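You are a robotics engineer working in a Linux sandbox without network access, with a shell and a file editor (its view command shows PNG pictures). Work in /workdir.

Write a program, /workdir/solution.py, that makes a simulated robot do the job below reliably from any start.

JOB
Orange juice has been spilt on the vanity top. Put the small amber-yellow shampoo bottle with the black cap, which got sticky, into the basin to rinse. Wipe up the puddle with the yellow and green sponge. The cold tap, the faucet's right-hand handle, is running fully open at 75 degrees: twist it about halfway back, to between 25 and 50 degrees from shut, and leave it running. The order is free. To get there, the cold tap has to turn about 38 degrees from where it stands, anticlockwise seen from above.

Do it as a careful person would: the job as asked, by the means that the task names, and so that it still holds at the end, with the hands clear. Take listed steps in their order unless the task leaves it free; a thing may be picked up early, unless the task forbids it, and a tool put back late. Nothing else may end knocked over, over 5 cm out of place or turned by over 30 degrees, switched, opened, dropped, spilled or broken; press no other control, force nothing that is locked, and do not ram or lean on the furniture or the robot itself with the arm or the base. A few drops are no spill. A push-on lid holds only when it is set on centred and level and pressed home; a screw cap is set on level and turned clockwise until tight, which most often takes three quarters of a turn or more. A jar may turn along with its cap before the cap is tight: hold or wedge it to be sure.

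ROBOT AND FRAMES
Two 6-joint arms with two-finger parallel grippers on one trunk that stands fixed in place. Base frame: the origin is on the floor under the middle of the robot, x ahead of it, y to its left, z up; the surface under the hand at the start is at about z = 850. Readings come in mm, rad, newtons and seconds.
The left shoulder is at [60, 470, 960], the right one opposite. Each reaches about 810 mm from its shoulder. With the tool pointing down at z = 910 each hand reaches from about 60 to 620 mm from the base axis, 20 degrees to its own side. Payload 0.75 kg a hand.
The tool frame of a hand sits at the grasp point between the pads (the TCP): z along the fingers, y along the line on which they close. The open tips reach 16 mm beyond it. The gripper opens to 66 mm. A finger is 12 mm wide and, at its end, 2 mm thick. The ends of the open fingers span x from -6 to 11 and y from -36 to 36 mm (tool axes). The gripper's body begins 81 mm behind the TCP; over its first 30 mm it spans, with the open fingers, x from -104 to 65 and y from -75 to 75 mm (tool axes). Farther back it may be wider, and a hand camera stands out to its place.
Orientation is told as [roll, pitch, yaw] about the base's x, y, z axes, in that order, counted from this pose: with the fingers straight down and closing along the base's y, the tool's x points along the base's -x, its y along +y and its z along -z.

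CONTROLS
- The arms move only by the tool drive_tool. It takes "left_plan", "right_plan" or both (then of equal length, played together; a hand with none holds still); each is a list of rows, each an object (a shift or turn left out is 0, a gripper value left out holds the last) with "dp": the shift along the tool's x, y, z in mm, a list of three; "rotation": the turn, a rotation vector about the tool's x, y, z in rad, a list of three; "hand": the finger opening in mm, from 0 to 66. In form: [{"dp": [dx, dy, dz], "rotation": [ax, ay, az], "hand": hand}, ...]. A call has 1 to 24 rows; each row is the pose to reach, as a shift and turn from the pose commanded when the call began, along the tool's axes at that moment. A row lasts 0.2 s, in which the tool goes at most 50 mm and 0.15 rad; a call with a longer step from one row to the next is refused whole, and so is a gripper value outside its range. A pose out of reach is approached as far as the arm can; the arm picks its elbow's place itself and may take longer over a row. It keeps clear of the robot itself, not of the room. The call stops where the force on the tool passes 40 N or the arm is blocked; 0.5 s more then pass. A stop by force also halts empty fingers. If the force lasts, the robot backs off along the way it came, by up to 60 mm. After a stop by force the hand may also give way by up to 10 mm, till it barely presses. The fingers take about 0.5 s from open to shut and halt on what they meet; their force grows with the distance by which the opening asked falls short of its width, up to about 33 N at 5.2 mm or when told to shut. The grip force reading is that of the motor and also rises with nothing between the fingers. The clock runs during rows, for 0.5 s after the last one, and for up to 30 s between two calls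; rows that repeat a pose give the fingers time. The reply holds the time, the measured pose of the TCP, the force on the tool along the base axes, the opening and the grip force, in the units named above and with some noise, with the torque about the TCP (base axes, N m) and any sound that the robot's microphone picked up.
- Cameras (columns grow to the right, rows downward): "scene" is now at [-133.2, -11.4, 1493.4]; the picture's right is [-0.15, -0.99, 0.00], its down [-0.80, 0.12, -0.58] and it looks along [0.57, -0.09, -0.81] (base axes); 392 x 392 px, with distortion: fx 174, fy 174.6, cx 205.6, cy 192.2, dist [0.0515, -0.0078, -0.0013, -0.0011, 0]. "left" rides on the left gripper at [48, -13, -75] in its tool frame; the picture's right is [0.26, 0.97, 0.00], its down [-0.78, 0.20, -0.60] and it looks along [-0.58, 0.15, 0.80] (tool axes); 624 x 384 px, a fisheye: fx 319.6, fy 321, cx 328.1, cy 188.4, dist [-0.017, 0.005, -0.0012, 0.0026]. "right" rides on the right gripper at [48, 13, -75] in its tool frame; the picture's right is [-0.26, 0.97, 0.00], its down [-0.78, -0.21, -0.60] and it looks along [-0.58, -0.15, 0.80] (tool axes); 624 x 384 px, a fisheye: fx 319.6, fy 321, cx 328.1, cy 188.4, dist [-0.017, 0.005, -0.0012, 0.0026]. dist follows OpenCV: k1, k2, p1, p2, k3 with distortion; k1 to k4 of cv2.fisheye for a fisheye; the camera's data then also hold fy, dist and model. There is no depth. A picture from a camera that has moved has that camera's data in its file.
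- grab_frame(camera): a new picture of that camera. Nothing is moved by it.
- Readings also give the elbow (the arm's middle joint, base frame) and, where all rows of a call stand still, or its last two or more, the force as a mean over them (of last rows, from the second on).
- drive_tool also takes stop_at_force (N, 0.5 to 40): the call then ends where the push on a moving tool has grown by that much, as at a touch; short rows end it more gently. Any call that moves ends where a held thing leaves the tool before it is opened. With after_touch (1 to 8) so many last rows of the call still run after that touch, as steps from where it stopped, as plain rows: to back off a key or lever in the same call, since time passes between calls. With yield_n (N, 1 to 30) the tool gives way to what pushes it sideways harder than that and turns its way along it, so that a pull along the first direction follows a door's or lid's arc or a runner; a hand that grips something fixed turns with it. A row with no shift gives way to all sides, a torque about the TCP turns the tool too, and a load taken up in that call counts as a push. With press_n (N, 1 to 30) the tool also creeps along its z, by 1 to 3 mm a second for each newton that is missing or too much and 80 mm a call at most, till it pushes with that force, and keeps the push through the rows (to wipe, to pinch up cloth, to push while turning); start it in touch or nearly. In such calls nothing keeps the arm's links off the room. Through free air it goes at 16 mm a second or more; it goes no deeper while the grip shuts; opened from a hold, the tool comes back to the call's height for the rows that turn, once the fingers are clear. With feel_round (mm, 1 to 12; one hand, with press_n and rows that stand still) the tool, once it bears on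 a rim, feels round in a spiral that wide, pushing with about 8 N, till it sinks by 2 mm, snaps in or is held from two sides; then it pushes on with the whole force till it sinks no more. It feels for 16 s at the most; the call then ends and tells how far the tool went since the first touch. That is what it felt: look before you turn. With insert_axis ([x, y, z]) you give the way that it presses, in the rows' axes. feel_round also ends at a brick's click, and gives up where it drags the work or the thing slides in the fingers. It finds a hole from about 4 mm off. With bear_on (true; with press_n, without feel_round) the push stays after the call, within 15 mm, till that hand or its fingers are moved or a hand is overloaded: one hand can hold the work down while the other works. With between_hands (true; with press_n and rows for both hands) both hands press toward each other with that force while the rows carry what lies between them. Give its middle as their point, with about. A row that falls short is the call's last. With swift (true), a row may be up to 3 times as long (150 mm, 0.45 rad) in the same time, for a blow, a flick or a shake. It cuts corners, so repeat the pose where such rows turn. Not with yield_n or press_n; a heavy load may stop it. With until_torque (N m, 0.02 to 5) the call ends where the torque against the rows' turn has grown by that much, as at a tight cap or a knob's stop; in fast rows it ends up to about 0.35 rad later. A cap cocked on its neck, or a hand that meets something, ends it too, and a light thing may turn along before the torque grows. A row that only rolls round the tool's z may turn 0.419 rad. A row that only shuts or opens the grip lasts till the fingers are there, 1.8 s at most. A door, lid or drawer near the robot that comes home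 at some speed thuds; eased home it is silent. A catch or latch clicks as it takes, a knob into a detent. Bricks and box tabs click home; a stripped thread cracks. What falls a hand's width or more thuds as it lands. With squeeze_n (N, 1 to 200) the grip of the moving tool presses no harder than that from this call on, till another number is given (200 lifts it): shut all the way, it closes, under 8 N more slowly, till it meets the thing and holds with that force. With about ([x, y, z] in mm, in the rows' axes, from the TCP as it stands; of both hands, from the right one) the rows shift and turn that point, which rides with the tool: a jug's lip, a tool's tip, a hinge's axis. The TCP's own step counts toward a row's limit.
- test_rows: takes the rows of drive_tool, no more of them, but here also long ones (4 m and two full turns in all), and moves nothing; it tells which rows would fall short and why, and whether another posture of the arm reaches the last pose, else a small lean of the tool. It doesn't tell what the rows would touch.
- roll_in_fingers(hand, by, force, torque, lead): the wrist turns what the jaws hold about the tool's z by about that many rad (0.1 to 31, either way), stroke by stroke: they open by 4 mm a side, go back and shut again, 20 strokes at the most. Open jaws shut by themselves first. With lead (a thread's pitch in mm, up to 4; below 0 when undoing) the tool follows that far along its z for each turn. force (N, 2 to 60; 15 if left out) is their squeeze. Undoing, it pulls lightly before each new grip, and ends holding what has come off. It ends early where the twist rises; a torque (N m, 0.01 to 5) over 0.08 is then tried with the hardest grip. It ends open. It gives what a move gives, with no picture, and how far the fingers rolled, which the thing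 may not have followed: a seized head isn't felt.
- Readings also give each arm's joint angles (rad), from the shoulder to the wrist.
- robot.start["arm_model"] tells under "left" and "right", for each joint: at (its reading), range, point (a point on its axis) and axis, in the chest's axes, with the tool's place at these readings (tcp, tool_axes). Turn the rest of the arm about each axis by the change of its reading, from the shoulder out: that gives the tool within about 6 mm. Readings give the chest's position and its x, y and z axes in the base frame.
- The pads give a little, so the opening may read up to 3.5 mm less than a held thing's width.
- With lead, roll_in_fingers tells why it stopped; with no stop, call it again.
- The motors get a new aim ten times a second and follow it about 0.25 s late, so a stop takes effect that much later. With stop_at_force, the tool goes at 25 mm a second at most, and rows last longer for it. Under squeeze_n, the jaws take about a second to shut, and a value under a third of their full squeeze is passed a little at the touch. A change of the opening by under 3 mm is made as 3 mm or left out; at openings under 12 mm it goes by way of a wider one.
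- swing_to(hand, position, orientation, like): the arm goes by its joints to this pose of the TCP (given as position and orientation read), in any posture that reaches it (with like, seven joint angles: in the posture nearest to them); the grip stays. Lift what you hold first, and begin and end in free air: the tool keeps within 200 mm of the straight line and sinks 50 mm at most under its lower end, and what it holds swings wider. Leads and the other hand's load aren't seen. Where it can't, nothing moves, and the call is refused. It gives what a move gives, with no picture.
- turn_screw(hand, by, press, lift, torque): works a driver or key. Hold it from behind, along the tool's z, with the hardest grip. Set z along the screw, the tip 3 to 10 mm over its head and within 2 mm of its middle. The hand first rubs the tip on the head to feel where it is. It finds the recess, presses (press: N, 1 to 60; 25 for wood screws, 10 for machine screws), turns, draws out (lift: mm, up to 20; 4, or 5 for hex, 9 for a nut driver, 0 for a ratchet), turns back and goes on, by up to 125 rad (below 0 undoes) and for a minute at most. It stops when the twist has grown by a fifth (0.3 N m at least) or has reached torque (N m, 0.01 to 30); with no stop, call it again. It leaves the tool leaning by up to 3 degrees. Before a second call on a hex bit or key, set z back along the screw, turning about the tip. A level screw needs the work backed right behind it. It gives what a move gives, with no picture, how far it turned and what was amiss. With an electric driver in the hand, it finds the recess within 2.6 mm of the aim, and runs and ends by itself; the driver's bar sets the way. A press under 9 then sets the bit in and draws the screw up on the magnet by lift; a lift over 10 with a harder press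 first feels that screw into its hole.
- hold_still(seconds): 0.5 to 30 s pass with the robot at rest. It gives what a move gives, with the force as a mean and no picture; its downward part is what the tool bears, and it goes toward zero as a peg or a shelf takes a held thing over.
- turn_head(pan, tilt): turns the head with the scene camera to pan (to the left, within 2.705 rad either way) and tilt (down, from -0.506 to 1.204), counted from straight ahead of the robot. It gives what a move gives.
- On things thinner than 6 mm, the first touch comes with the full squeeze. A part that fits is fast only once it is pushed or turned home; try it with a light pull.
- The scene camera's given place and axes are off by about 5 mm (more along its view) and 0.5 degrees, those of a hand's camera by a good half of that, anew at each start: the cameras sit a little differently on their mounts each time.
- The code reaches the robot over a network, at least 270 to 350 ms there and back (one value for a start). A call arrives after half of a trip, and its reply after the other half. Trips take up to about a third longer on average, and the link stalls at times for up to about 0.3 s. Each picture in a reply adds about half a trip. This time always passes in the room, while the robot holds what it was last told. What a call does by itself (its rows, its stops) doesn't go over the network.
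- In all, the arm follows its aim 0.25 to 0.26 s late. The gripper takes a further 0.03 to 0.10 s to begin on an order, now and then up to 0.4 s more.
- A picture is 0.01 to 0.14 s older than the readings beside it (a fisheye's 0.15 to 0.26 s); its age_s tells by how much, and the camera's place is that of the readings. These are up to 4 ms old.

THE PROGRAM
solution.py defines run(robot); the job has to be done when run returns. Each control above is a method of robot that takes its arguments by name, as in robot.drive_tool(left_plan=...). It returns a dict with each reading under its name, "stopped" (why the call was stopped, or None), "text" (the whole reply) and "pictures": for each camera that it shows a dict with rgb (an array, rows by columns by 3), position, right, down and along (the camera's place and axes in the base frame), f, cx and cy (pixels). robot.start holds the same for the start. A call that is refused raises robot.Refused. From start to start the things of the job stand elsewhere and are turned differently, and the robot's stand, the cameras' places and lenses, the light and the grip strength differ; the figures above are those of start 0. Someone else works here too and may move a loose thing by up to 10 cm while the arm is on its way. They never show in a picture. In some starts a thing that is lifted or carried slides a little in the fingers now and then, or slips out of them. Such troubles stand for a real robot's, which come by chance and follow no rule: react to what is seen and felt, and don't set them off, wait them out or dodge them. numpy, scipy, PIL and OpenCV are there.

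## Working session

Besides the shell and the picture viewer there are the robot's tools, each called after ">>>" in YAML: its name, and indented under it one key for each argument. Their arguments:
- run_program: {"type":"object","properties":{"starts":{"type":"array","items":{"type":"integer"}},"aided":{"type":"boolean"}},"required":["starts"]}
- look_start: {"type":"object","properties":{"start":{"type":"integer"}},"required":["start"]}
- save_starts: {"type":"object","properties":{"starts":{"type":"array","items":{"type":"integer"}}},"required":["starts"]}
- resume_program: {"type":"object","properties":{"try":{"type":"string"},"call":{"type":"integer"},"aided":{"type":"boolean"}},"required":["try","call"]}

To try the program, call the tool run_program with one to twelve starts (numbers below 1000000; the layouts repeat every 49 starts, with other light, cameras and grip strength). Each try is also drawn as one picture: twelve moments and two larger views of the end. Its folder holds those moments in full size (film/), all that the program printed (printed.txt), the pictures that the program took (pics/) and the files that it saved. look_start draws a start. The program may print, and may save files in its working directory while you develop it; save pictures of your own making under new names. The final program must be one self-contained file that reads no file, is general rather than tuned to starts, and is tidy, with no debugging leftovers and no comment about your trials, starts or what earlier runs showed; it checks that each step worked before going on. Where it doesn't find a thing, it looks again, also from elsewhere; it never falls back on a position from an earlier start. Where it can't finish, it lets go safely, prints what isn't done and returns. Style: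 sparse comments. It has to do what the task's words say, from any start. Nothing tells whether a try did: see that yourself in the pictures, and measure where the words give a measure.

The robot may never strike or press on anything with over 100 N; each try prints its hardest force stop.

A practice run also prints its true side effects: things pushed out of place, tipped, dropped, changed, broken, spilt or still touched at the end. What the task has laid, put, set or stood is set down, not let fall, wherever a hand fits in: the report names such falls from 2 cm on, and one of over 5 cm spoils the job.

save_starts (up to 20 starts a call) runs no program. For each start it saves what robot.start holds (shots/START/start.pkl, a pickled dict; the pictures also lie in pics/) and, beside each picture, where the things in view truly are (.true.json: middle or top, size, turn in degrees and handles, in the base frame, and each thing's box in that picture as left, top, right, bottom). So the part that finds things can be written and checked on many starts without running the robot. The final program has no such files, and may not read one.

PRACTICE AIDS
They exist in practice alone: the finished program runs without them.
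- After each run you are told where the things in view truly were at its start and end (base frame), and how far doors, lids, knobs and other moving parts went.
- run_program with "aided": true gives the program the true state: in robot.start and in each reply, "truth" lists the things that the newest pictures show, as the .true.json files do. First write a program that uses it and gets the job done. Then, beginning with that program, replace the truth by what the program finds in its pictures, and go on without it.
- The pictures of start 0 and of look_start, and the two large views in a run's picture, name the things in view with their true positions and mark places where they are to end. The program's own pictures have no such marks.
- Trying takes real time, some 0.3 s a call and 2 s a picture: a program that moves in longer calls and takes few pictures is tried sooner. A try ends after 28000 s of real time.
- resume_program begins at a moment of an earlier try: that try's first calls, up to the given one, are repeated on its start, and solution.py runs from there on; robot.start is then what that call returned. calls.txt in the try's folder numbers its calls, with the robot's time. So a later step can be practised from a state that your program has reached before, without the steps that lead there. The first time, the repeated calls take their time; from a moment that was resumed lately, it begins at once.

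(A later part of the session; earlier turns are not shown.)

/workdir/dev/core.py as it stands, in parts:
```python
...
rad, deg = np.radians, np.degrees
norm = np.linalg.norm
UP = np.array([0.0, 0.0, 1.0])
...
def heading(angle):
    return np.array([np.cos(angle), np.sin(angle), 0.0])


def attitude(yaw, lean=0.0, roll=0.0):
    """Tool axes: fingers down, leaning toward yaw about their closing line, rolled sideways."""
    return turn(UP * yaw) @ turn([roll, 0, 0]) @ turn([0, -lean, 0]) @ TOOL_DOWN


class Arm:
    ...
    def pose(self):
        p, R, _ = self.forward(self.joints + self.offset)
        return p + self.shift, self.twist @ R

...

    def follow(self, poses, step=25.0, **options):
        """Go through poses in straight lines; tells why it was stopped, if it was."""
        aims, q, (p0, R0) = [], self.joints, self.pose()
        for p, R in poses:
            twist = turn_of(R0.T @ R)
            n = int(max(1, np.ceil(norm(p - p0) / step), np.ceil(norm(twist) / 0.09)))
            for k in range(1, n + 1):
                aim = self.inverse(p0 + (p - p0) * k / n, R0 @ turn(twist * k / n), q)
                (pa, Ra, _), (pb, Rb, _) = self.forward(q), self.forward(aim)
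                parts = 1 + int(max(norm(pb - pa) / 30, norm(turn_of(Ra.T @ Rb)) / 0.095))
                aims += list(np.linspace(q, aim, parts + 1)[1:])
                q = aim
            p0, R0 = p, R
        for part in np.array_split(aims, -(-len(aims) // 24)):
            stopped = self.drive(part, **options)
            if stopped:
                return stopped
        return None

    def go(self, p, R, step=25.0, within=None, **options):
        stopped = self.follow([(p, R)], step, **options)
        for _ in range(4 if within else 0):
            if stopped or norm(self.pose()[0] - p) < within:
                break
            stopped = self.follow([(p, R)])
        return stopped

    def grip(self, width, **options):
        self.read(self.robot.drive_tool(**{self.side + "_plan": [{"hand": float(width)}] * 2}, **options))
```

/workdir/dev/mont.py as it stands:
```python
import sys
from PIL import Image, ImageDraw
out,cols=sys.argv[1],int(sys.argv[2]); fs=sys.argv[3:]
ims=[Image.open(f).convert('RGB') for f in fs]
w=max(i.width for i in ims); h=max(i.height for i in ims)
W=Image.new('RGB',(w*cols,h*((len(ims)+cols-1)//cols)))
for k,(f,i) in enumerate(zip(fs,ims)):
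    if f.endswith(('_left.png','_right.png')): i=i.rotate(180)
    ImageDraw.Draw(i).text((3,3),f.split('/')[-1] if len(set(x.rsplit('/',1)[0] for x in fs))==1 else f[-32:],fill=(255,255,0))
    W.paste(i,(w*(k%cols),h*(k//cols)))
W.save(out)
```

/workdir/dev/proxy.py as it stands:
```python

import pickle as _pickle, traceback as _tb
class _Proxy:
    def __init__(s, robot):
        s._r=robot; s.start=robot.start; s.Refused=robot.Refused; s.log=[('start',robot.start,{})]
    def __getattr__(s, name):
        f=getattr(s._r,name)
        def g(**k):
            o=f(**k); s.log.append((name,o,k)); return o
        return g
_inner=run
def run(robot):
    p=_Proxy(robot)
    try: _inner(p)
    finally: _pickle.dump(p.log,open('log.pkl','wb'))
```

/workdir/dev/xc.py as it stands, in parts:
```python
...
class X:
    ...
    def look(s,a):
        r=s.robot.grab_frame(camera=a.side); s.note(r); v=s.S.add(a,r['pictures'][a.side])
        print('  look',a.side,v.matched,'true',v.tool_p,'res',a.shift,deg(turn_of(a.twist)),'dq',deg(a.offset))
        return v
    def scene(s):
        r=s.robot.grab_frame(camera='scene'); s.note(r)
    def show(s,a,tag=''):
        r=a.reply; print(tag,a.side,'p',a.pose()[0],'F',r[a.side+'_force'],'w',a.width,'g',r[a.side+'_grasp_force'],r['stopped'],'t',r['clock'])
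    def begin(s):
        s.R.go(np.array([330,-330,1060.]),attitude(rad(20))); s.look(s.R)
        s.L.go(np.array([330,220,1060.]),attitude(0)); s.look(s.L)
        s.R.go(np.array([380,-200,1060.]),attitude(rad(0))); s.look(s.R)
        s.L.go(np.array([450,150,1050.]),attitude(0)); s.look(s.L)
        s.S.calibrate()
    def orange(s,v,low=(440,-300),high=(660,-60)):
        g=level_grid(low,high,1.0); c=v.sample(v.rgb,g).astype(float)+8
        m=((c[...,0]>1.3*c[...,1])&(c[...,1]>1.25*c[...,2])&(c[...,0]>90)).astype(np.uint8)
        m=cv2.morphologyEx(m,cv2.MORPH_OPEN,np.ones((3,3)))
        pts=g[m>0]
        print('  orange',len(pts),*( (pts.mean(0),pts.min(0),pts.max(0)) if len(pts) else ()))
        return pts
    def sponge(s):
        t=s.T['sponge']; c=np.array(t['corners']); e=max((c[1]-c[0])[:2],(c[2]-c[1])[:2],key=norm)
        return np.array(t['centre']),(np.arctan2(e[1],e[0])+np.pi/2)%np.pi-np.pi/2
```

```bash
cd /workdir && cat runs/009_start3/printed.txt | cut -c1-200 | head -52; cd runs/009_start3/pics; python3 /workdir/dev/mont.py /tmp/m.png 3 $(ls *_right.png | sed -n '4,20p')
```

```text
  look right True true [ 331.5 -328.7 1054.1] res [-0.1 -0.3 -0.1] [-0.   0.1  0. ] dq [-0.6  0.  -0.   1.6 -2.  -1. ]
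  look left True true [ 330.7  219.6 1059.1] res [ 1.   0.4 -0.4] [-0.  -0.1  0. ] dq [-1.7  0.1  0.3  1.4 -1.4  0.6]
  look right True true [ 380.6 -201.1 1058.2] res [-0.5  0.5 -0.5] [ 0. -0. -0.] dq [-0.5  0.   0.2  1.6 -2.  -1. ]
  look left True true [ 443.6  149.  1045.4] res [-0.7 -1.1 -0.5] [-0.  -0.   0.1] dq [-1.4 -0.2  0.7  1.4 -1.5  1.3]
  look right True true [ 499.3 -184.9  997.7] res [-0.4 -0.1  0.1] [ 0.1 -0.  -0. ] dq [-0.2  0.   0.   1.6 -2.  -1.2]
  orange 4195 [ 555.6 -150.5  850. ] [ 517. -189.  850.] [ 595. -112.  850.]
[348. -92. 866.] -32.275644314577626
  look right True true [349.8 -91.4 977.8] res [ 0.1 -0.1  0.2] [ 0.1 -0.1  0. ] dq [-0.2  0.   0.1  1.6 -2.  -1.2]
  look right True true [348.6 -91.3 915.7] res [ 0.2 -0.   0.2] [ 0.1 -0.1  0.1] dq [-0.2 -0.   0.1  1.6 -2.  -1.2]
 right p [348.6 -91.3 915.7] F [4.5, 7.0, 3.4] w 66.0 g 0.0 None t 25.8
 right p [349.7 -89.7 880.3] F [2.0, 4.9, 8.4] w 66.0 g 0.1 None t 28.3
  look right True true [349.9 -89.7 879.9] res [ 0.3 -0.1 -0.2] [ 0.1 -0.1  0.1] dq [-0.2 -0.   0.1  1.6 -2.  -1.3]
{'name': 'sponge', 'centre': [350.0, -89.0, 870.0], 'corners': [[404.0, -85.0, 877.0], [331.0, -39.0, 876.0], [294.0, -92.0, 865.0], [371.0, -141.0, 866.0]], 'top_z': 893.0}
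grip right p [350.6 -90.  878.6] F [4.8, 5.4, 9.8] w 34.8 g 6.8 None t 31.9
  look right True true [350.4 -89.9 879. ] res [0.1 0.  0.2] [0.1 0.  0.1] dq [-0.2 -0.   0.1  1.6 -2.1 -1.3]
{'name': 'sponge', 'centre': [350.0, -90.0, 868.0], 'corners': [[402.0, -87.0, 866.0], [327.0, -42.0, 852.0], [296.0, -95.0, 861.0], [370.0, -141.0, 862.0]], 'top_z': 889.0}
lift right p [346.6 -93.9 912.6] F [5.1, 6.6, -4.5] w 22.2 g 5.9 None t 34.1
  look right True true [346.6 -93.9 913.9] res [0.2 0.1 1.3] [ 0.1 -0.1 -0. ] dq [-0.2 -0.   0.1  1.6 -2.1 -1.3]
{'name': 'sponge', 'centre': [347.0, -93.0, 890.0], 'corners': [[401.0, -90.0, 886.0], [327.0, -43.0, 886.0], [294.0, -99.0, 896.0], [365.0, -144.0, 896.0]], 'top_z': 920.0}
  look right True true [ 447.4 -110.4  960.9] res [-0.6 -0.4 -0.2] [ 0.   0.1 -0. ] dq [-0.3 -0.   0.1  1.6 -2.1 -1.3]
  orange 0
{'name': 'sponge', 'centre': [445.0, -107.0, 937.0], 'corners': [[487.0, -141.0, 942.0], [489.0, -75.0, 934.0], [402.0, -76.0, 935.0], [406.0, -141.0, 943.0]], 'top_z': 967.0}
check right p [ 447.4 -110.4  960.9] F [-16.8, -14.7, -6.0] w 15.4 g 9.9 None t 39.0
down right p [ 474.2 -176.1  885.7] F [1.8, -1.3, 11.6] w 14.7 g 10.0 None t 43.8
  look right True true [ 474.4 -175.8  885.8] res [-0.4 -0.2 -0.1] [-0.1  0.1  0. ] dq [-0.3 -0.   0.1  1.6 -2.  -1.3]
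{'name': 'sponge', 'centre': [471.0, -171.0, 869.0], 'corners': [[514.0, -205.0, 865.0], [514.0, -139.0, 877.0], [425.0, -146.0, 853.0], [434.0, -207.0, 867.0]], 'top_z': 893.0}
mid right p [ 535.8 -169.1  880.1] F [-22.6, -10.8, 6.5] w 15.0 g 11.1 None t 46.7
  look right True true [ 535.6 -169.3  880.3] res [-0.5 -0.3  0.2] [-0.  0.  0.] dq [-0.3 -0.   0.1  1.6 -2.  -1.3]
{'name': 'sponge', 'centre': [529.0, -162.0, 867.0], 'corners': [[576.0, -187.0, 853.0], [566.0, -125.0, 854.0], [480.0, -137.0, 860.0], [494.0, -200.0, 863.0]], 'top_z': 889.0}
end right p [ 560.6 -178.   879.5] F [6.6, 5.0, 7.2] w 14.8 g 10.7 stopped in row 8 (right hand): the force on the tool passed its limit at 46 N (the readings are from after the stop); the commanded p
  look right True true [ 560.  -173.8  879.1] res [-0.8  3.5 -0.2] [-0.1  0.1  0.3] dq [-0.2 -0.   0.1  1.6 -2.  -1.3]
{'name': 'sponge', 'centre': [557.0, -165.0, 867.0], 'corners': [[603.0, -194.0, 855.0], [600.0, -130.0, 861.0], [511.0, -137.0, 858.0], [519.0, -201.0, 857.0]], 'top_z': 887.0}
  look right True true [ 450.3 -115.4  958.7] res [-0.6 -0.4  0.2] [-0.1  0.1 -0.1] dq [-0.2 -0.   0.1  1.6 -2.  -1.2]
  orange 0
{'name': 'sponge', 'centre': [448.0, -112.0, 935.0], 'corners': [[490.0, -147.0, 940.0], [493.0, -81.0, 931.0], [405.0, -81.0, 933.0], [409.0, -146.0, 941.0]], 'top_z': 964.0}
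check right p [ 450.3 -115.4  958.7] F [21.0, 17.7, 4.5] w 14.8 g 10.9 None t 54.4
down right p [ 475.3 -127.9  881.4] F [-0.1, -1.5, 13.6] w 14.5 g 10.8 None t 59.1
  look right True true [ 475.6 -127.9  881.2] res [-0.2 -0.4 -0.1] [ 0.   0.1 -0. ] dq [-0.2 -0.   0.1  1.6 -2.  -1.2]
{'name': 'sponge', 'centre': [472.0, -123.0, 867.0], 'corners': [[516.0, -156.0, 861.0], [514.0, -91.0, 878.0], [425.0, -97.0, 853.0], [435.0, -159.0, 864.0]], 'top_z': 890.0}
mid right p [ 534.  -114.5  874.6] F [-21.1, -12.8, 10.1] w 14.7 g 10.9 None t 61.9
  look right True true [ 533.8 -113.5  877.6] res [-0.4  0.6  2.6] [ 0.2 -0.3 -0.1] dq [-0.2 -0.1  0.1  1.6 -2.  -1.2]
{'name': 'sponge', 'centre': [527.0, -106.0, 866.0], 'corners': [[574.0, -130.0, 853.0], [563.0, -68.0, 854.0], [477.0, -83.0, 861.0], [492.0, -145.0, 861.0]], 'top_z': 887.0}
Traceback (most recent call last):
  File "solution.py", line 421, in run
    try: _inner(p)
         ~~~~~~^^^
  File "solution.py", line 404, in run
    R.go(b,A,step=12); x.show(R,'end'); x.look(R); print(x.T['sponge'])
```

View /tmp/m.png

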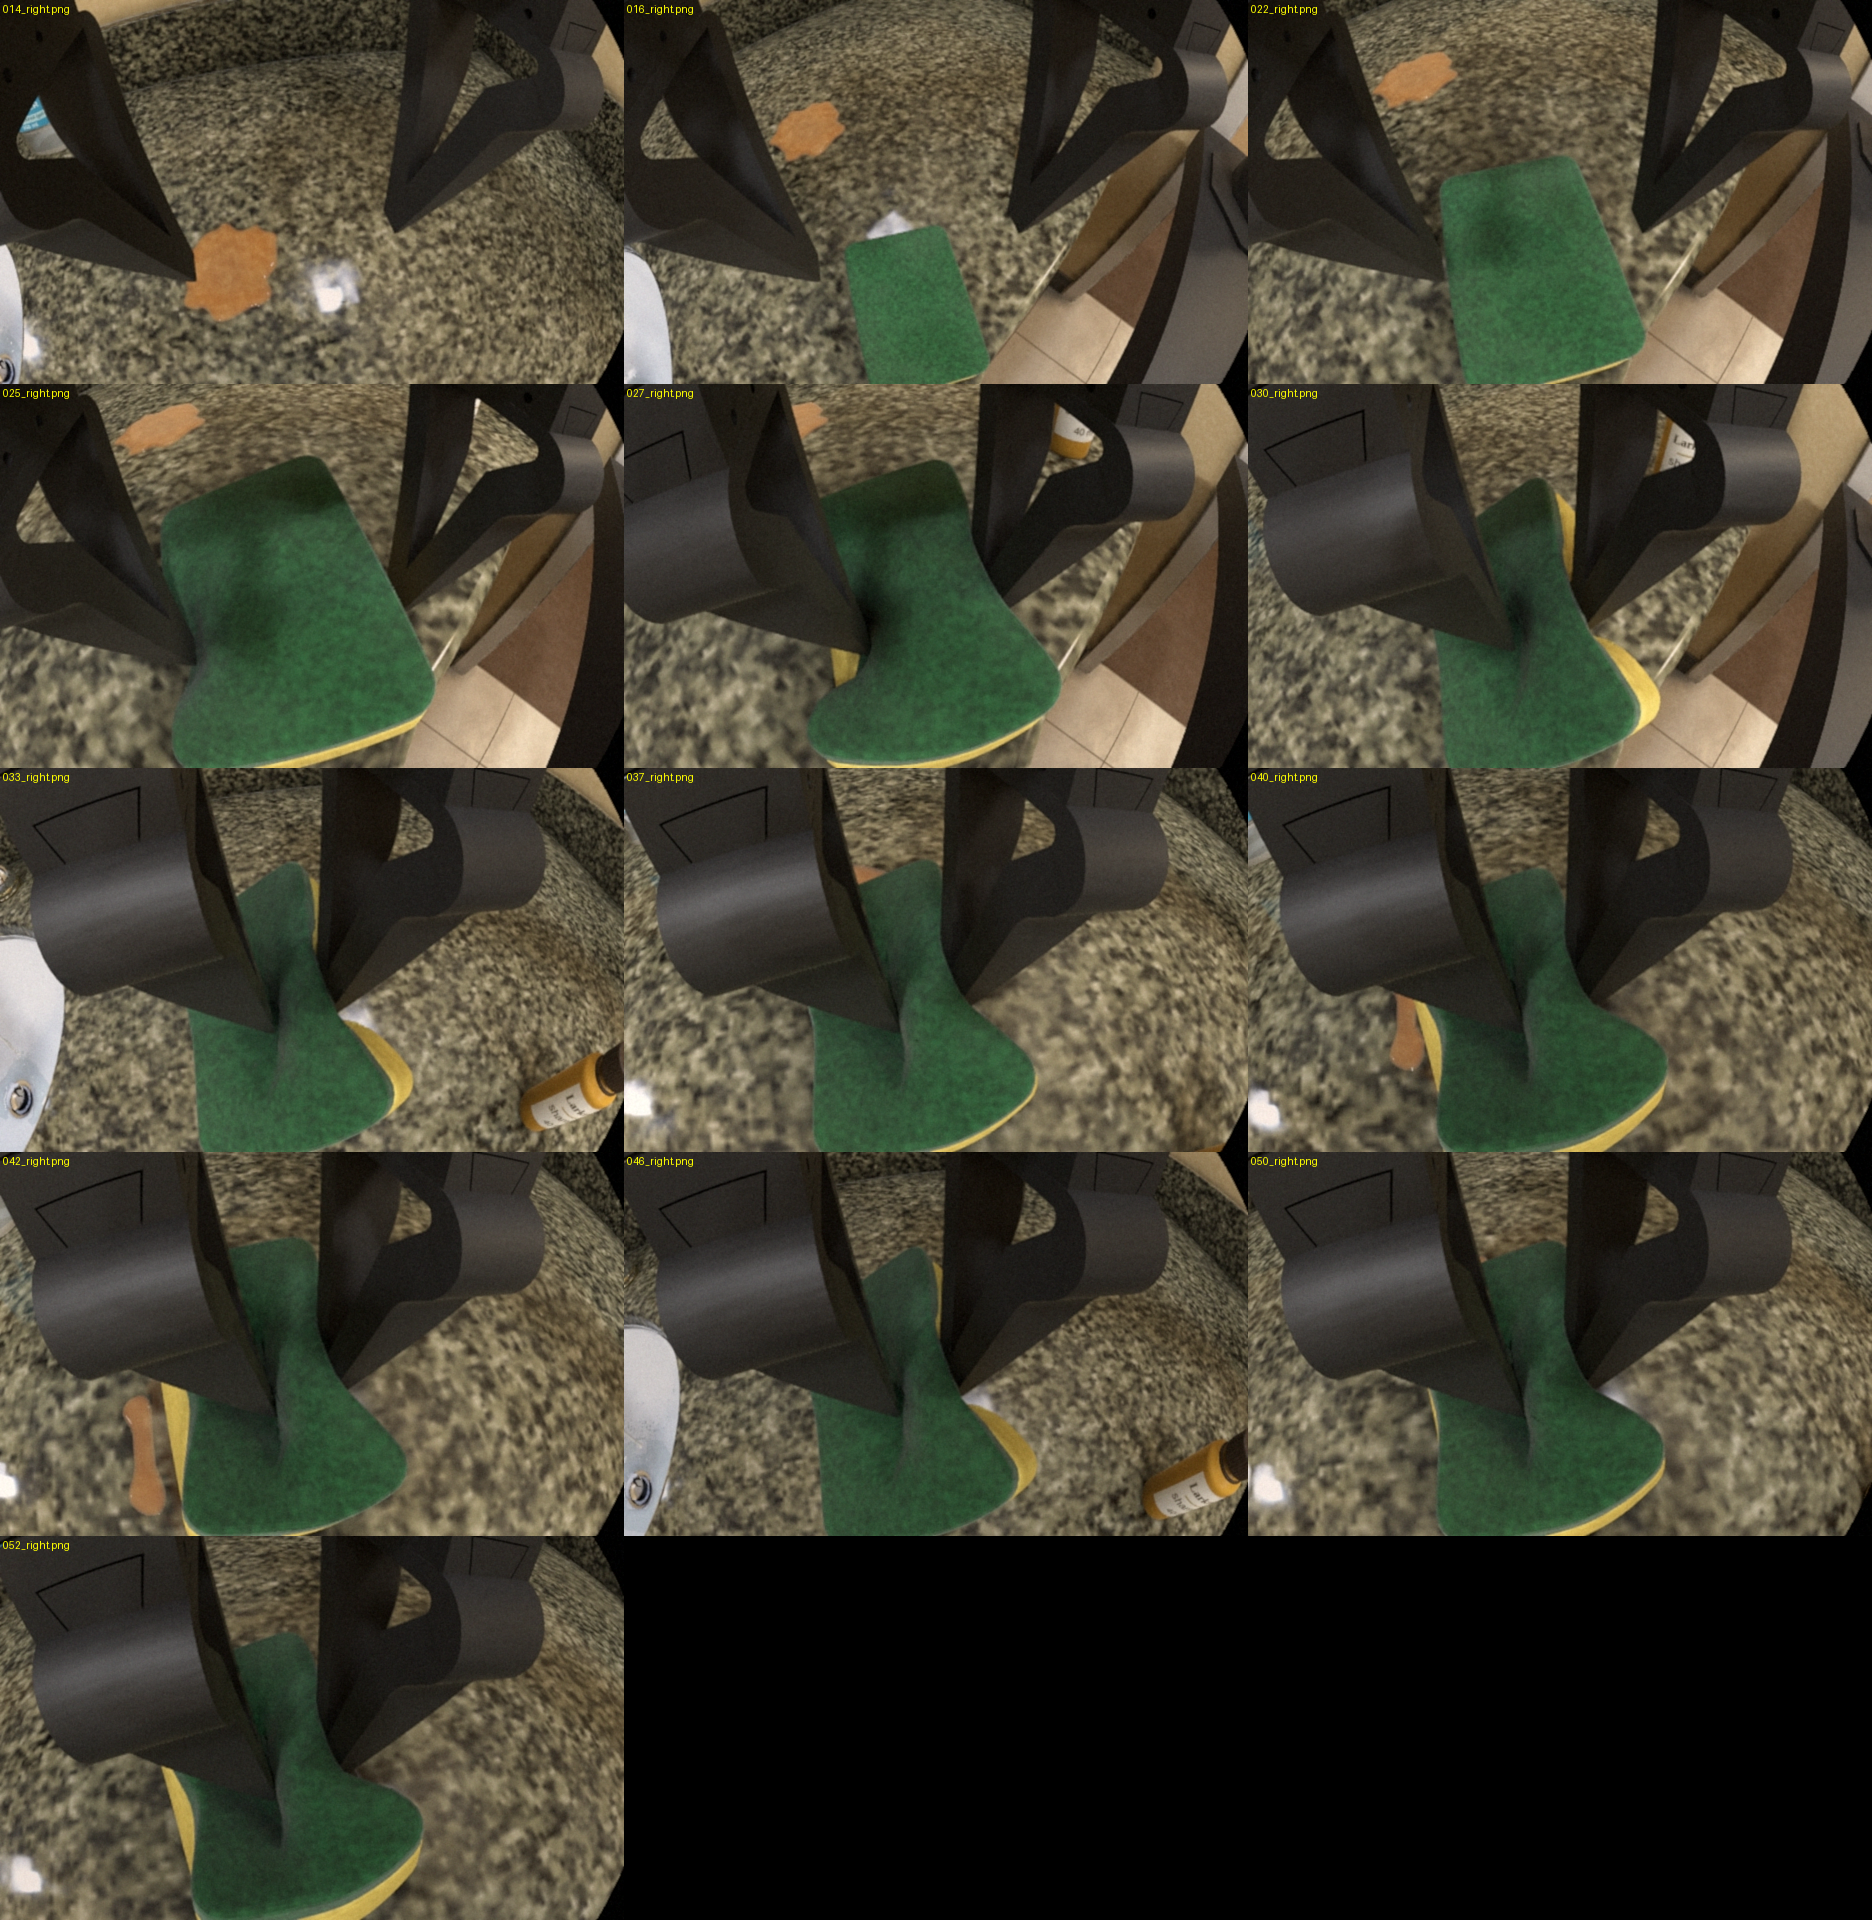

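```bash
cd /workdir && sed -i 's/step=25.0/step=21.0/g; s/np.ceil(norm(twist) \/ 0.09)/np.ceil(norm(twist) \/ 0.08)/; s/norm(pb - pa) \/ 30, norm(turn_of(Ra.T @ Rb)) \/ 0.095/norm(pb - pa) \/ 22, norm(turn_of(Ra.T @ Rb)) \/ 0.085/' dev/core.py && cat > dev/x4.py <<'E'
def run(robot):
    x=X(robot); x.begin(); R=x.R; L=x.L; B='small shampoo bottle'
    D=np.array(x.T['basin']['top']); L.go(np.array([330,330,1060.]),attitude(0))
    b=np.array(x.T[B]['centre']); d=b-R.shoulder; yaw=np.arctan2(d[1],d[0]); A=attitude(yaw,rad(20))
    g=np.r_[b[:2],903]-2.5*A[:,0]
    R.go(g+UP*110,A); x.look(R); R.go(g+UP*62,A,within=2); x.look(R); R.go(g,A,step=10); x.show(R); x.look(R)
    R.grip(0,squeeze_n=14); x.show(R,'grip'); x.look(R); print(x.T[B]); z=R.pose()[0][2]
    R.go(g+UP*50,A); x.show(R,'lift'); x.look(R); print(x.T[B])
    s=np.array([330,70,903.]); d=s-R.shoulder; A=attitude(np.arctan2(d[1],d[0]),rad(20))
    R.go(s+UP*50,A); x.look(R); print(x.T[B]); R.go(np.r_[s[:2],z+14],A); x.show(R,'above')
    R.go(np.r_[s[:2],z-10],A,step=2,stop_at_force=4); x.show(R,'down'); x.look(R); print(x.T[B])
    R.grip(66); x.look(R); print(x.T[B]); R.go(R.pose()[0]+UP*90,A); R.go(np.array([330,-300,1030.]),attitude(rad(20)))
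    b=np.array(x.T[B]['centre']); A=attitude(rad(-60)); g=np.r_[b[:2],905]-2.5*A[:,0]
    L.go(g+UP*110,A); x.look(L); L.go(g+UP*62,A,within=2); x.look(L); L.go(g,A,step=10); x.show(L); x.look(L)
    L.grip(0,squeeze_n=14); x.show(L,'grip'); x.look(L); print(x.T[B]); h=L.pose()[0][2]-850
    L.go(g+UP*25,A); x.look(L); print(x.T[B])
    A=attitude(rad(-90)); s=D+[-5,45,0]
    L.go(np.r_[s[:2],930],A); x.look(L); x.scene(); L.go(np.r_[s[:2],682+h+40],A,within=3); x.look(L); x.show(L,'above'); print(x.T[B])
    L.go(np.r_[s[:2],682+h-10],A,step=2.2,stop_at_force=4); x.show(L,'down'); x.look(L); x.scene(); print(x.T[B])
    L.grip(45); x.look(L); print(x.T[B]); L.grip(66); x.look(L); print(x.T[B])
    L.go(np.r_[s[:2],960],A); x.look(L); print(x.T[B]); L.go(np.array([330,330,1060.]),attitude(0))
    R.go(np.array([500,-185,1000.]),attitude(0)); v=x.look(R); pts=x.orange(v); P=pts.mean(0)
    c,yaw=x.sponge(); print(c,deg(yaw)); A=attitude(yaw,rad(25)); g=np.r_[c[:2],873]-2.5*A[:,0]-8*heading(yaw)
    R.go(g+UP*100,A); x.look(R)
    R.go(g+UP*34,A,within=1.5); x.look(R); x.show(R)
    R.go(g,A,step=10); x.show(R); x.look(R); print(x.T['sponge'])
    R.grip(34); x.show(R,'grip'); x.look(R); print(x.T['sponge']); z=R.pose()[0][2]
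    R.go(g+UP*30,A); x.show(R,'lift'); x.look(R); print(x.T['sponge'])
    d=P-R.shoulder; r0=norm(d[:2]); a0=np.arctan2(d[1],d[0])
    def at(dr,ds,dz): 
        a=a0+ds/r0; return np.r_[(R.shoulder+(r0+dr-8)*heading(a))[:2],z+dz],attitude(a,rad(25))
    R.go(*at(0,-85,25)); R.go(*at(0,-85,-6),step=5); x.show(R,'down'); x.look(R); print(x.T['sponge'])
    R.follow([at(0,s,-6) for s in range(-70,1,14)]); x.show(R,'mid'); x.look(R); print(x.T['sponge'])
    R.follow([at(0,s,-6) for s in range(14,71,14)]); x.show(R,'end'); x.look(R); print(x.T['sponge'])
    R.go(*at(0,70,30)); x.look(R); R.go(*at(-100,-170,60)); x.look(R)
    L.go(np.array([430,10,1050.]),attitude(rad(-45),rad(20))); x.orange(x.look(L)); L.go(np.array([330,330,1060.]),attitude(0))
    R.go(g+UP*30,A); R.go(g,A,step=6); R.grip(66); R.go(g+UP*100,A); x.look(R)
    R.go(np.array([500,-185,1000.]),attitude(0)); v=x.look(R); pts=x.orange(v)
E
cat dev/core.py dev/vision.py dev/xc.py dev/x4.py dev/proxy.py > solution.py
```

```text
(no output)
```

>>> run_program:
  starts: [3]
  aided: true

```text
start 3: the program ran to its end; ended at 147 s after 88 calls; force stops 0; side effects: sponge tipped; picture: runs/010_start3/film.png
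truly, at the start (base frame, mm): small shampoo bottle middle [363.0, -263.0, 893.0], turned -128.0 degrees; basin top [513.0, 270.0, 682.0], turned -90.0 degrees; sponge middle [348.0, -92.0, 866.0]; cold tap middle [720.0, 210.0, 915.0], turned to 75.0 degrees (shut 0.0, open 75.0); lid middle [363.0, -263.0, 932.0], turned -128.0 degrees; drain stopper middle [513.0, 270.0, 694.0], slid to 0.0 (shut 0.0, open 10.0); sanitiser pump middle [763.0, 62.0, 1059.0], slid to -0.0 (shut 0.0, open 13.0)
truly, at the end (base frame, mm): small shampoo bottle middle [491.0, 304.0, 725.0], turned -137.0 degrees; basin top [513.0, 270.0, 682.0], turned -90.0 degrees; sponge middle [344.0, -101.0, 882.0]; cold tap middle [720.0, 210.0, 915.0], turned to 75.0 degrees (shut 0.0, open 75.0); lid middle [491.0, 304.0, 764.0], turned -137.0 degrees; sanitiser pump middle [763.0, 62.0, 1059.0], slid to -0.0 (shut 0.0, open 13.0); hand sanitiser bottle middle [767.0, 61.0, 941.0], turned -98.0 degrees; drain stopper middle [513.0, 270.0, 694.0], slid to 0.0 (shut 0.0, open 10.0); hot tap middle [745.0, 354.0, 915.0], turned to 0.0 degrees (shut 0.0, open 75.0)
truly, parts that move: cold tap turns from 0 (shut) to 75 (open) degrees: 75 at the start, 75 to 75 on the way, 75 at the end; drain stopper slides from 0 (shut) to 10 (open) mm: 0 at the start, 0 to 0 on the way, 0 at the end; sanitiser pump slides from 0 (shut) to 13 (open) mm: -0 at the start, -0 to -0 on the way, -0 at the end; drain knob slides from 0 (shut) to 30 (open) mm: -0 at the start, -0 to -0 on the way, -0 at the end; hot tap turns from 0 (shut) to 75 (open) degrees: 0 at the start, 0 to 0 on the way, 0 at the end
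[371.0, -140.0, 868.0]], 'top_z': 894.0}
grip right p [346.4 -85.1 877.7] F [-1.0, -6.3, 5.8] w 36.6 g 7.8 None t 103.5
  look right True true [346.6 -85.6 878.4] res [ 0.3 -0.1  0.3] [ 0.1 -0.   0. ] dq [-0.2  0.   0.   1.5 -2.  -1.2]
{'name': 'sponge', 'centre': [349.0, -89.0, 871.0], 'corners': [[402.0, -82.0, 878.0], [331.0, -41.0, 864.0], [296.0, -92.0, 868.0], [370.0, -140.0, 871.0]], 'top_z': 897.0}
lift right p [341.2 -91.4 896.8] F [0.5, -0.4, -8.0] w 35.3 g 4.9 None t 105.4
  look right True true [341.2 -91.3 897.7] res [ 0.4 -0.1  1. ] [ 0.2 -0.1  0.1] dq [-0.2  0.   0.   1.5 -2.  -1.2]
{'name': 'sponge', 'centre': [345.0, -94.0, 881.0], 'corners': [[399.0, -89.0, 873.0], [327.0, -45.0, 873.0], [291.0, -96.0, 888.0], [366.0, -144.0, 890.0]], 'top_z': 913.0}
down right p [ 591.1 -229.9  883.2] F [4.8, -0.2, 11.6] w 35.0 g 3.9 None t 112.2
  look right False true [ 591.1 -229.9  883.2] res [ 0.4 -0.1  1. ] [ 0.2 -0.1  0.1] dq [-0.2  0.   0.   1.5 -2.  -1.2]
{'name': 'sponge', 'centre': [589.0, -224.0, 872.0], 'corners': [[643.0, -234.0, 877.0], [612.0, -176.0, 873.0], [538.0, -212.0, 872.0], [563.0, -272.0, 874.0]], 'top_z': 901.0}
mid right p [ 551.9 -159.2  870.3] F [-1.1, -5.7, 7.1] w 34.2 g 2.3 None t 114.8
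  look right True true [ 550.9 -159.2  869.2] res [-0.6 -0.1  0. ] [0. 0. 0.] dq [-0.2 -0.   0.   1.5 -2.  -1.2]
{'name': 'sponge', 'centre': [554.0, -160.0, 874.0], 'corners': [[601.0, -161.0, 899.0], [582.0, -115.0, 870.0], [504.0, -167.0, 859.0], [529.0, -202.0, 871.0]], 'top_z': 915.0}
end right p [505.8 -96.7 870.7] F [1.6, -4.1, 5.8] w 34.4 g 2.5 None t 117.3
  look right True true [506.3 -96.7 870.8] res [-0.1 -0.1  0.2] [-0. -0.  0.] dq [-0.2 -0.   0.   1.5 -2.  -1.2]
{'name': 'sponge', 'centre': [509.0, -96.0, 875.0], 'corners': [[557.0, -90.0, 899.0], [529.0, -46.0, 860.0], [460.0, -108.0, 860.0], [490.0, -141.0, 872.0]], 'top_z': 915.0}
  look right True true [504.2 -98.7 893.4] res [ 0.2 -0.6  0.9] [-0.1 -0.  -0.1] dq [-0.2 -0.   0.   1.5 -2.  -1.2]
  look right True true [ 521.1 -333.2  939.8] res [-0.4 -0.4 -0.3] [0.  0.1 0.1] dq [-0.2 -0.   0.1  1.5 -2.  -1.2]
  look left True true [ 428.8   10.2 1045.2] res [-0.9 -0.1  0.4] [-0.3  0.1  0. ] dq [-0.9 -0.4  0.3  1.4 -1.   1.9]
  orange 0
  look right True true [340.7 -88.9 960.8] res [ 0.1 -0.   0.9] [ 0.1 -0.   0. ] dq [-0.2 -0.   0.1  1.5 -2.  -1.2]
  look right True true [ 499.9 -187.5 1003.2] res [-0.3 -0.5 -0.6] [0.2 0.2 0. ] dq [-0.2 -0.   0.1  1.6 -2.  -1.2]
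  orange 0
```

```bash
cd /workdir && cat runs/010_start3/printed.txt | sed 's/ res .*//; s/.size.: \[32.0, 32.0, 86.0\], //' | cut -c1-250 | sed -n 5,56p; cd runs/010_start3/pics; ls *.png | sed -n '8,100p' > /tmp/l; python3 /workdir/dev/mont.py /tmp/m.png 3 $(sed -n '1,21p' /tmp/l);  python3 /workdir/dev/mont.py /tmp/m2.png 3 $(sed -n '22,50p' /tmp/l)
```

```text
  look right True true [ 364.7 -262.  1014.8]
  look right True true [ 365.5 -261.8  963.9]
 right p [ 364.3 -260.7  902.1] F [1.5, -0.2, 6.1] w 66.0 g 0.0 None t 25.1
  look right True true [ 364.4 -260.6  902. ]
grip right p [ 363.9 -259.9  901.1] F [0.3, -0.9, 7.3] w 30.0 g 12.3 None t 28.3
  look right True true [ 363.8 -259.9  901.5]
{'name': 'small shampoo bottle', 'centre': [361.0, -260.0, 893.0], 'yaw': -130.0, 'tilt': 0, 'foot_top_z': [850.0, 936.0]}
lift right p [ 364.5 -263.3  953.1] F [0.5, 1.9, -9.5] w 30.0 g 13.1 None t 30.4
  look right True true [ 364.7 -263.6  953.4]
{'name': 'small shampoo bottle', 'centre': [362.0, -264.0, 945.0], 'yaw': -130.0, 'tilt': 0, 'foot_top_z': [902.0, 988.0]}
  look right True true [329.8  70.  948.4]
{'name': 'small shampoo bottle', 'centre': [327.0, 72.0, 937.0], 'yaw': -101.0, 'tilt': 1, 'foot_top_z': [894.0, 981.0]}
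above right p [330.3  71.8 916.7] F [2.2, 3.7, 5.3] w 29.9 g 12.7 None t 37.4
down right p [329.8  70.8 904.1] F [0.8, 3.7, 2.9] w 29.9 g 12.9 stopped in row 7 (right hand): the force on the tool changed by as much as was asked; the commanded pose now lies on the row's line, as far along as the tool got t 39.7
  look right True true [329.9  70.1 904. ]
{'name': 'small shampoo bottle', 'centre': [327.0, 73.0, 893.0], 'yaw': -101.0, 'tilt': 1, 'foot_top_z': [850.0, 936.0]}
  look right True true [330.   70.2 904. ]
{'name': 'small shampoo bottle', 'centre': [327.0, 72.0, 893.0], 'yaw': -101.0, 'tilt': 0, 'foot_top_z': [850.0, 936.0]}
  look left True true [ 328.6   72.3 1005.8]
  look left True true [328.8  70.4 966.3]
 left p [327.6  71.8 900.2] F [3.3, -3.8, 6.1] w 66.0 g 0.1 None t 59.1
  look left True true [326.9  69.9 901.2]
grip left p [326.5  69.9 898.1] F [5.8, -8.1, 7.1] w 30.0 g 12.9 None t 62.3
  look left True true [326.5  70.  898.4]
{'name': 'small shampoo bottle', 'centre': [321.0, 69.0, 893.0], 'yaw': -105.0, 'tilt': 1, 'foot_top_z': [850.0, 937.0]}
  look left True true [327.6  72.8 925.8]
{'name': 'small shampoo bottle', 'centre': [322.0, 72.0, 921.0], 'yaw': -105.0, 'tilt': 1, 'foot_top_z': [877.0, 964.0]}
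  look left True true [508.2 314.3 930. ]
  look left False true [508.9 314.1 771.4]
above left p [508.9 314.1 771.4] F [4.1, -1.2, 4.0] w 28.2 g 12.0 None t 73.3
{'name': 'small shampoo bottle', 'centre': [503.0, 306.0, 733.0], 'yaw': -136.0, 'tilt': 8, 'foot_top_z': [687.0, 778.0]}
down left p [505.  314.1 764.9] F [-4.2, 1.2, -3.4] w 28.2 g 13.0 stopped in row 4 (left hand): the force on the tool changed by as much as was asked; the commanded pose now lies on the row's line, as far along as the tool got t 75.4
  look left False true [505.  314.1 764.9]
{'name': 'small shampoo bottle', 'centre': [498.0, 306.0, 726.0], 'yaw': -136.0, 'tilt': 9, 'foot_top_z': [680.0, 772.0]}
  look left False true [504.7 314.2 764.9]
{'name': 'small shampoo bottle', 'centre': [491.0, 304.0, 725.0], 'yaw': -137.0, 'tilt': 0, 'foot_top_z': [682.0, 768.0]}
  look left False true [504.7 314.2 764.9]
{'name': 'small shampoo bottle', 'centre': [491.0, 304.0, 725.0], 'yaw': -137.0, 'tilt': 0, 'foot_top_z': [682.0, 768.0]}
  look left True true [506.7 313.4 964.3]
{'name': 'small shampoo bottle', 'centre': [491.0, 304.0, 725.0], 'yaw': -137.0, 'tilt': 0, 'foot_top_z': [682.0, 768.0]}
  look right True true [ 501.3 -180.2  990.5]
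  orange 4238 [ 555.7 -150.3  850. ] [ 517. -190.  850.] [ 595. -112.  850.]
[348. -92. 866.] -32.275644314577626
  look right True true [342.3 -90.3 974.6]
  look right True true [344.6 -89.1 908.1]
 right p [344.6 -89.1 908.1] F [-0.1, 3.3, 4.8] w 65.9 g 0.1 None t 97.9
 right p [346.5 -86.8 879.7] F [1.6, 4.6, 8.4] w 66.0 g 0.0 None t 100.3
  look right True true [346.3 -86.5 879.5]
{'name': 'sponge', 'centre': [350.0, -89.0, 870.0], 'corners': [[404.0, -84.0, 878.0], [331.0, -38.0, 876.0], [294.0, -92.0, 866.0], [371.0, -140.0, 868.0]], 'top_z': 894.0}
grip right p [346.4 -85.1 877.7] F [-1.0, -6.3, 5.8] w 36.6 g 7.8 None t 103.5
  look right True true [346.6 -85.6 878.4]
{'name': 'sponge', 'centre': [349.0, -89.0, 871.0], 'corners': [[402.0, -82.0, 878.0], [331.0, -41.0, 864.0], [296.0, -92.0, 868.0], [370.0, -140.0, 871.0]], 'top_z': 897.0}
```

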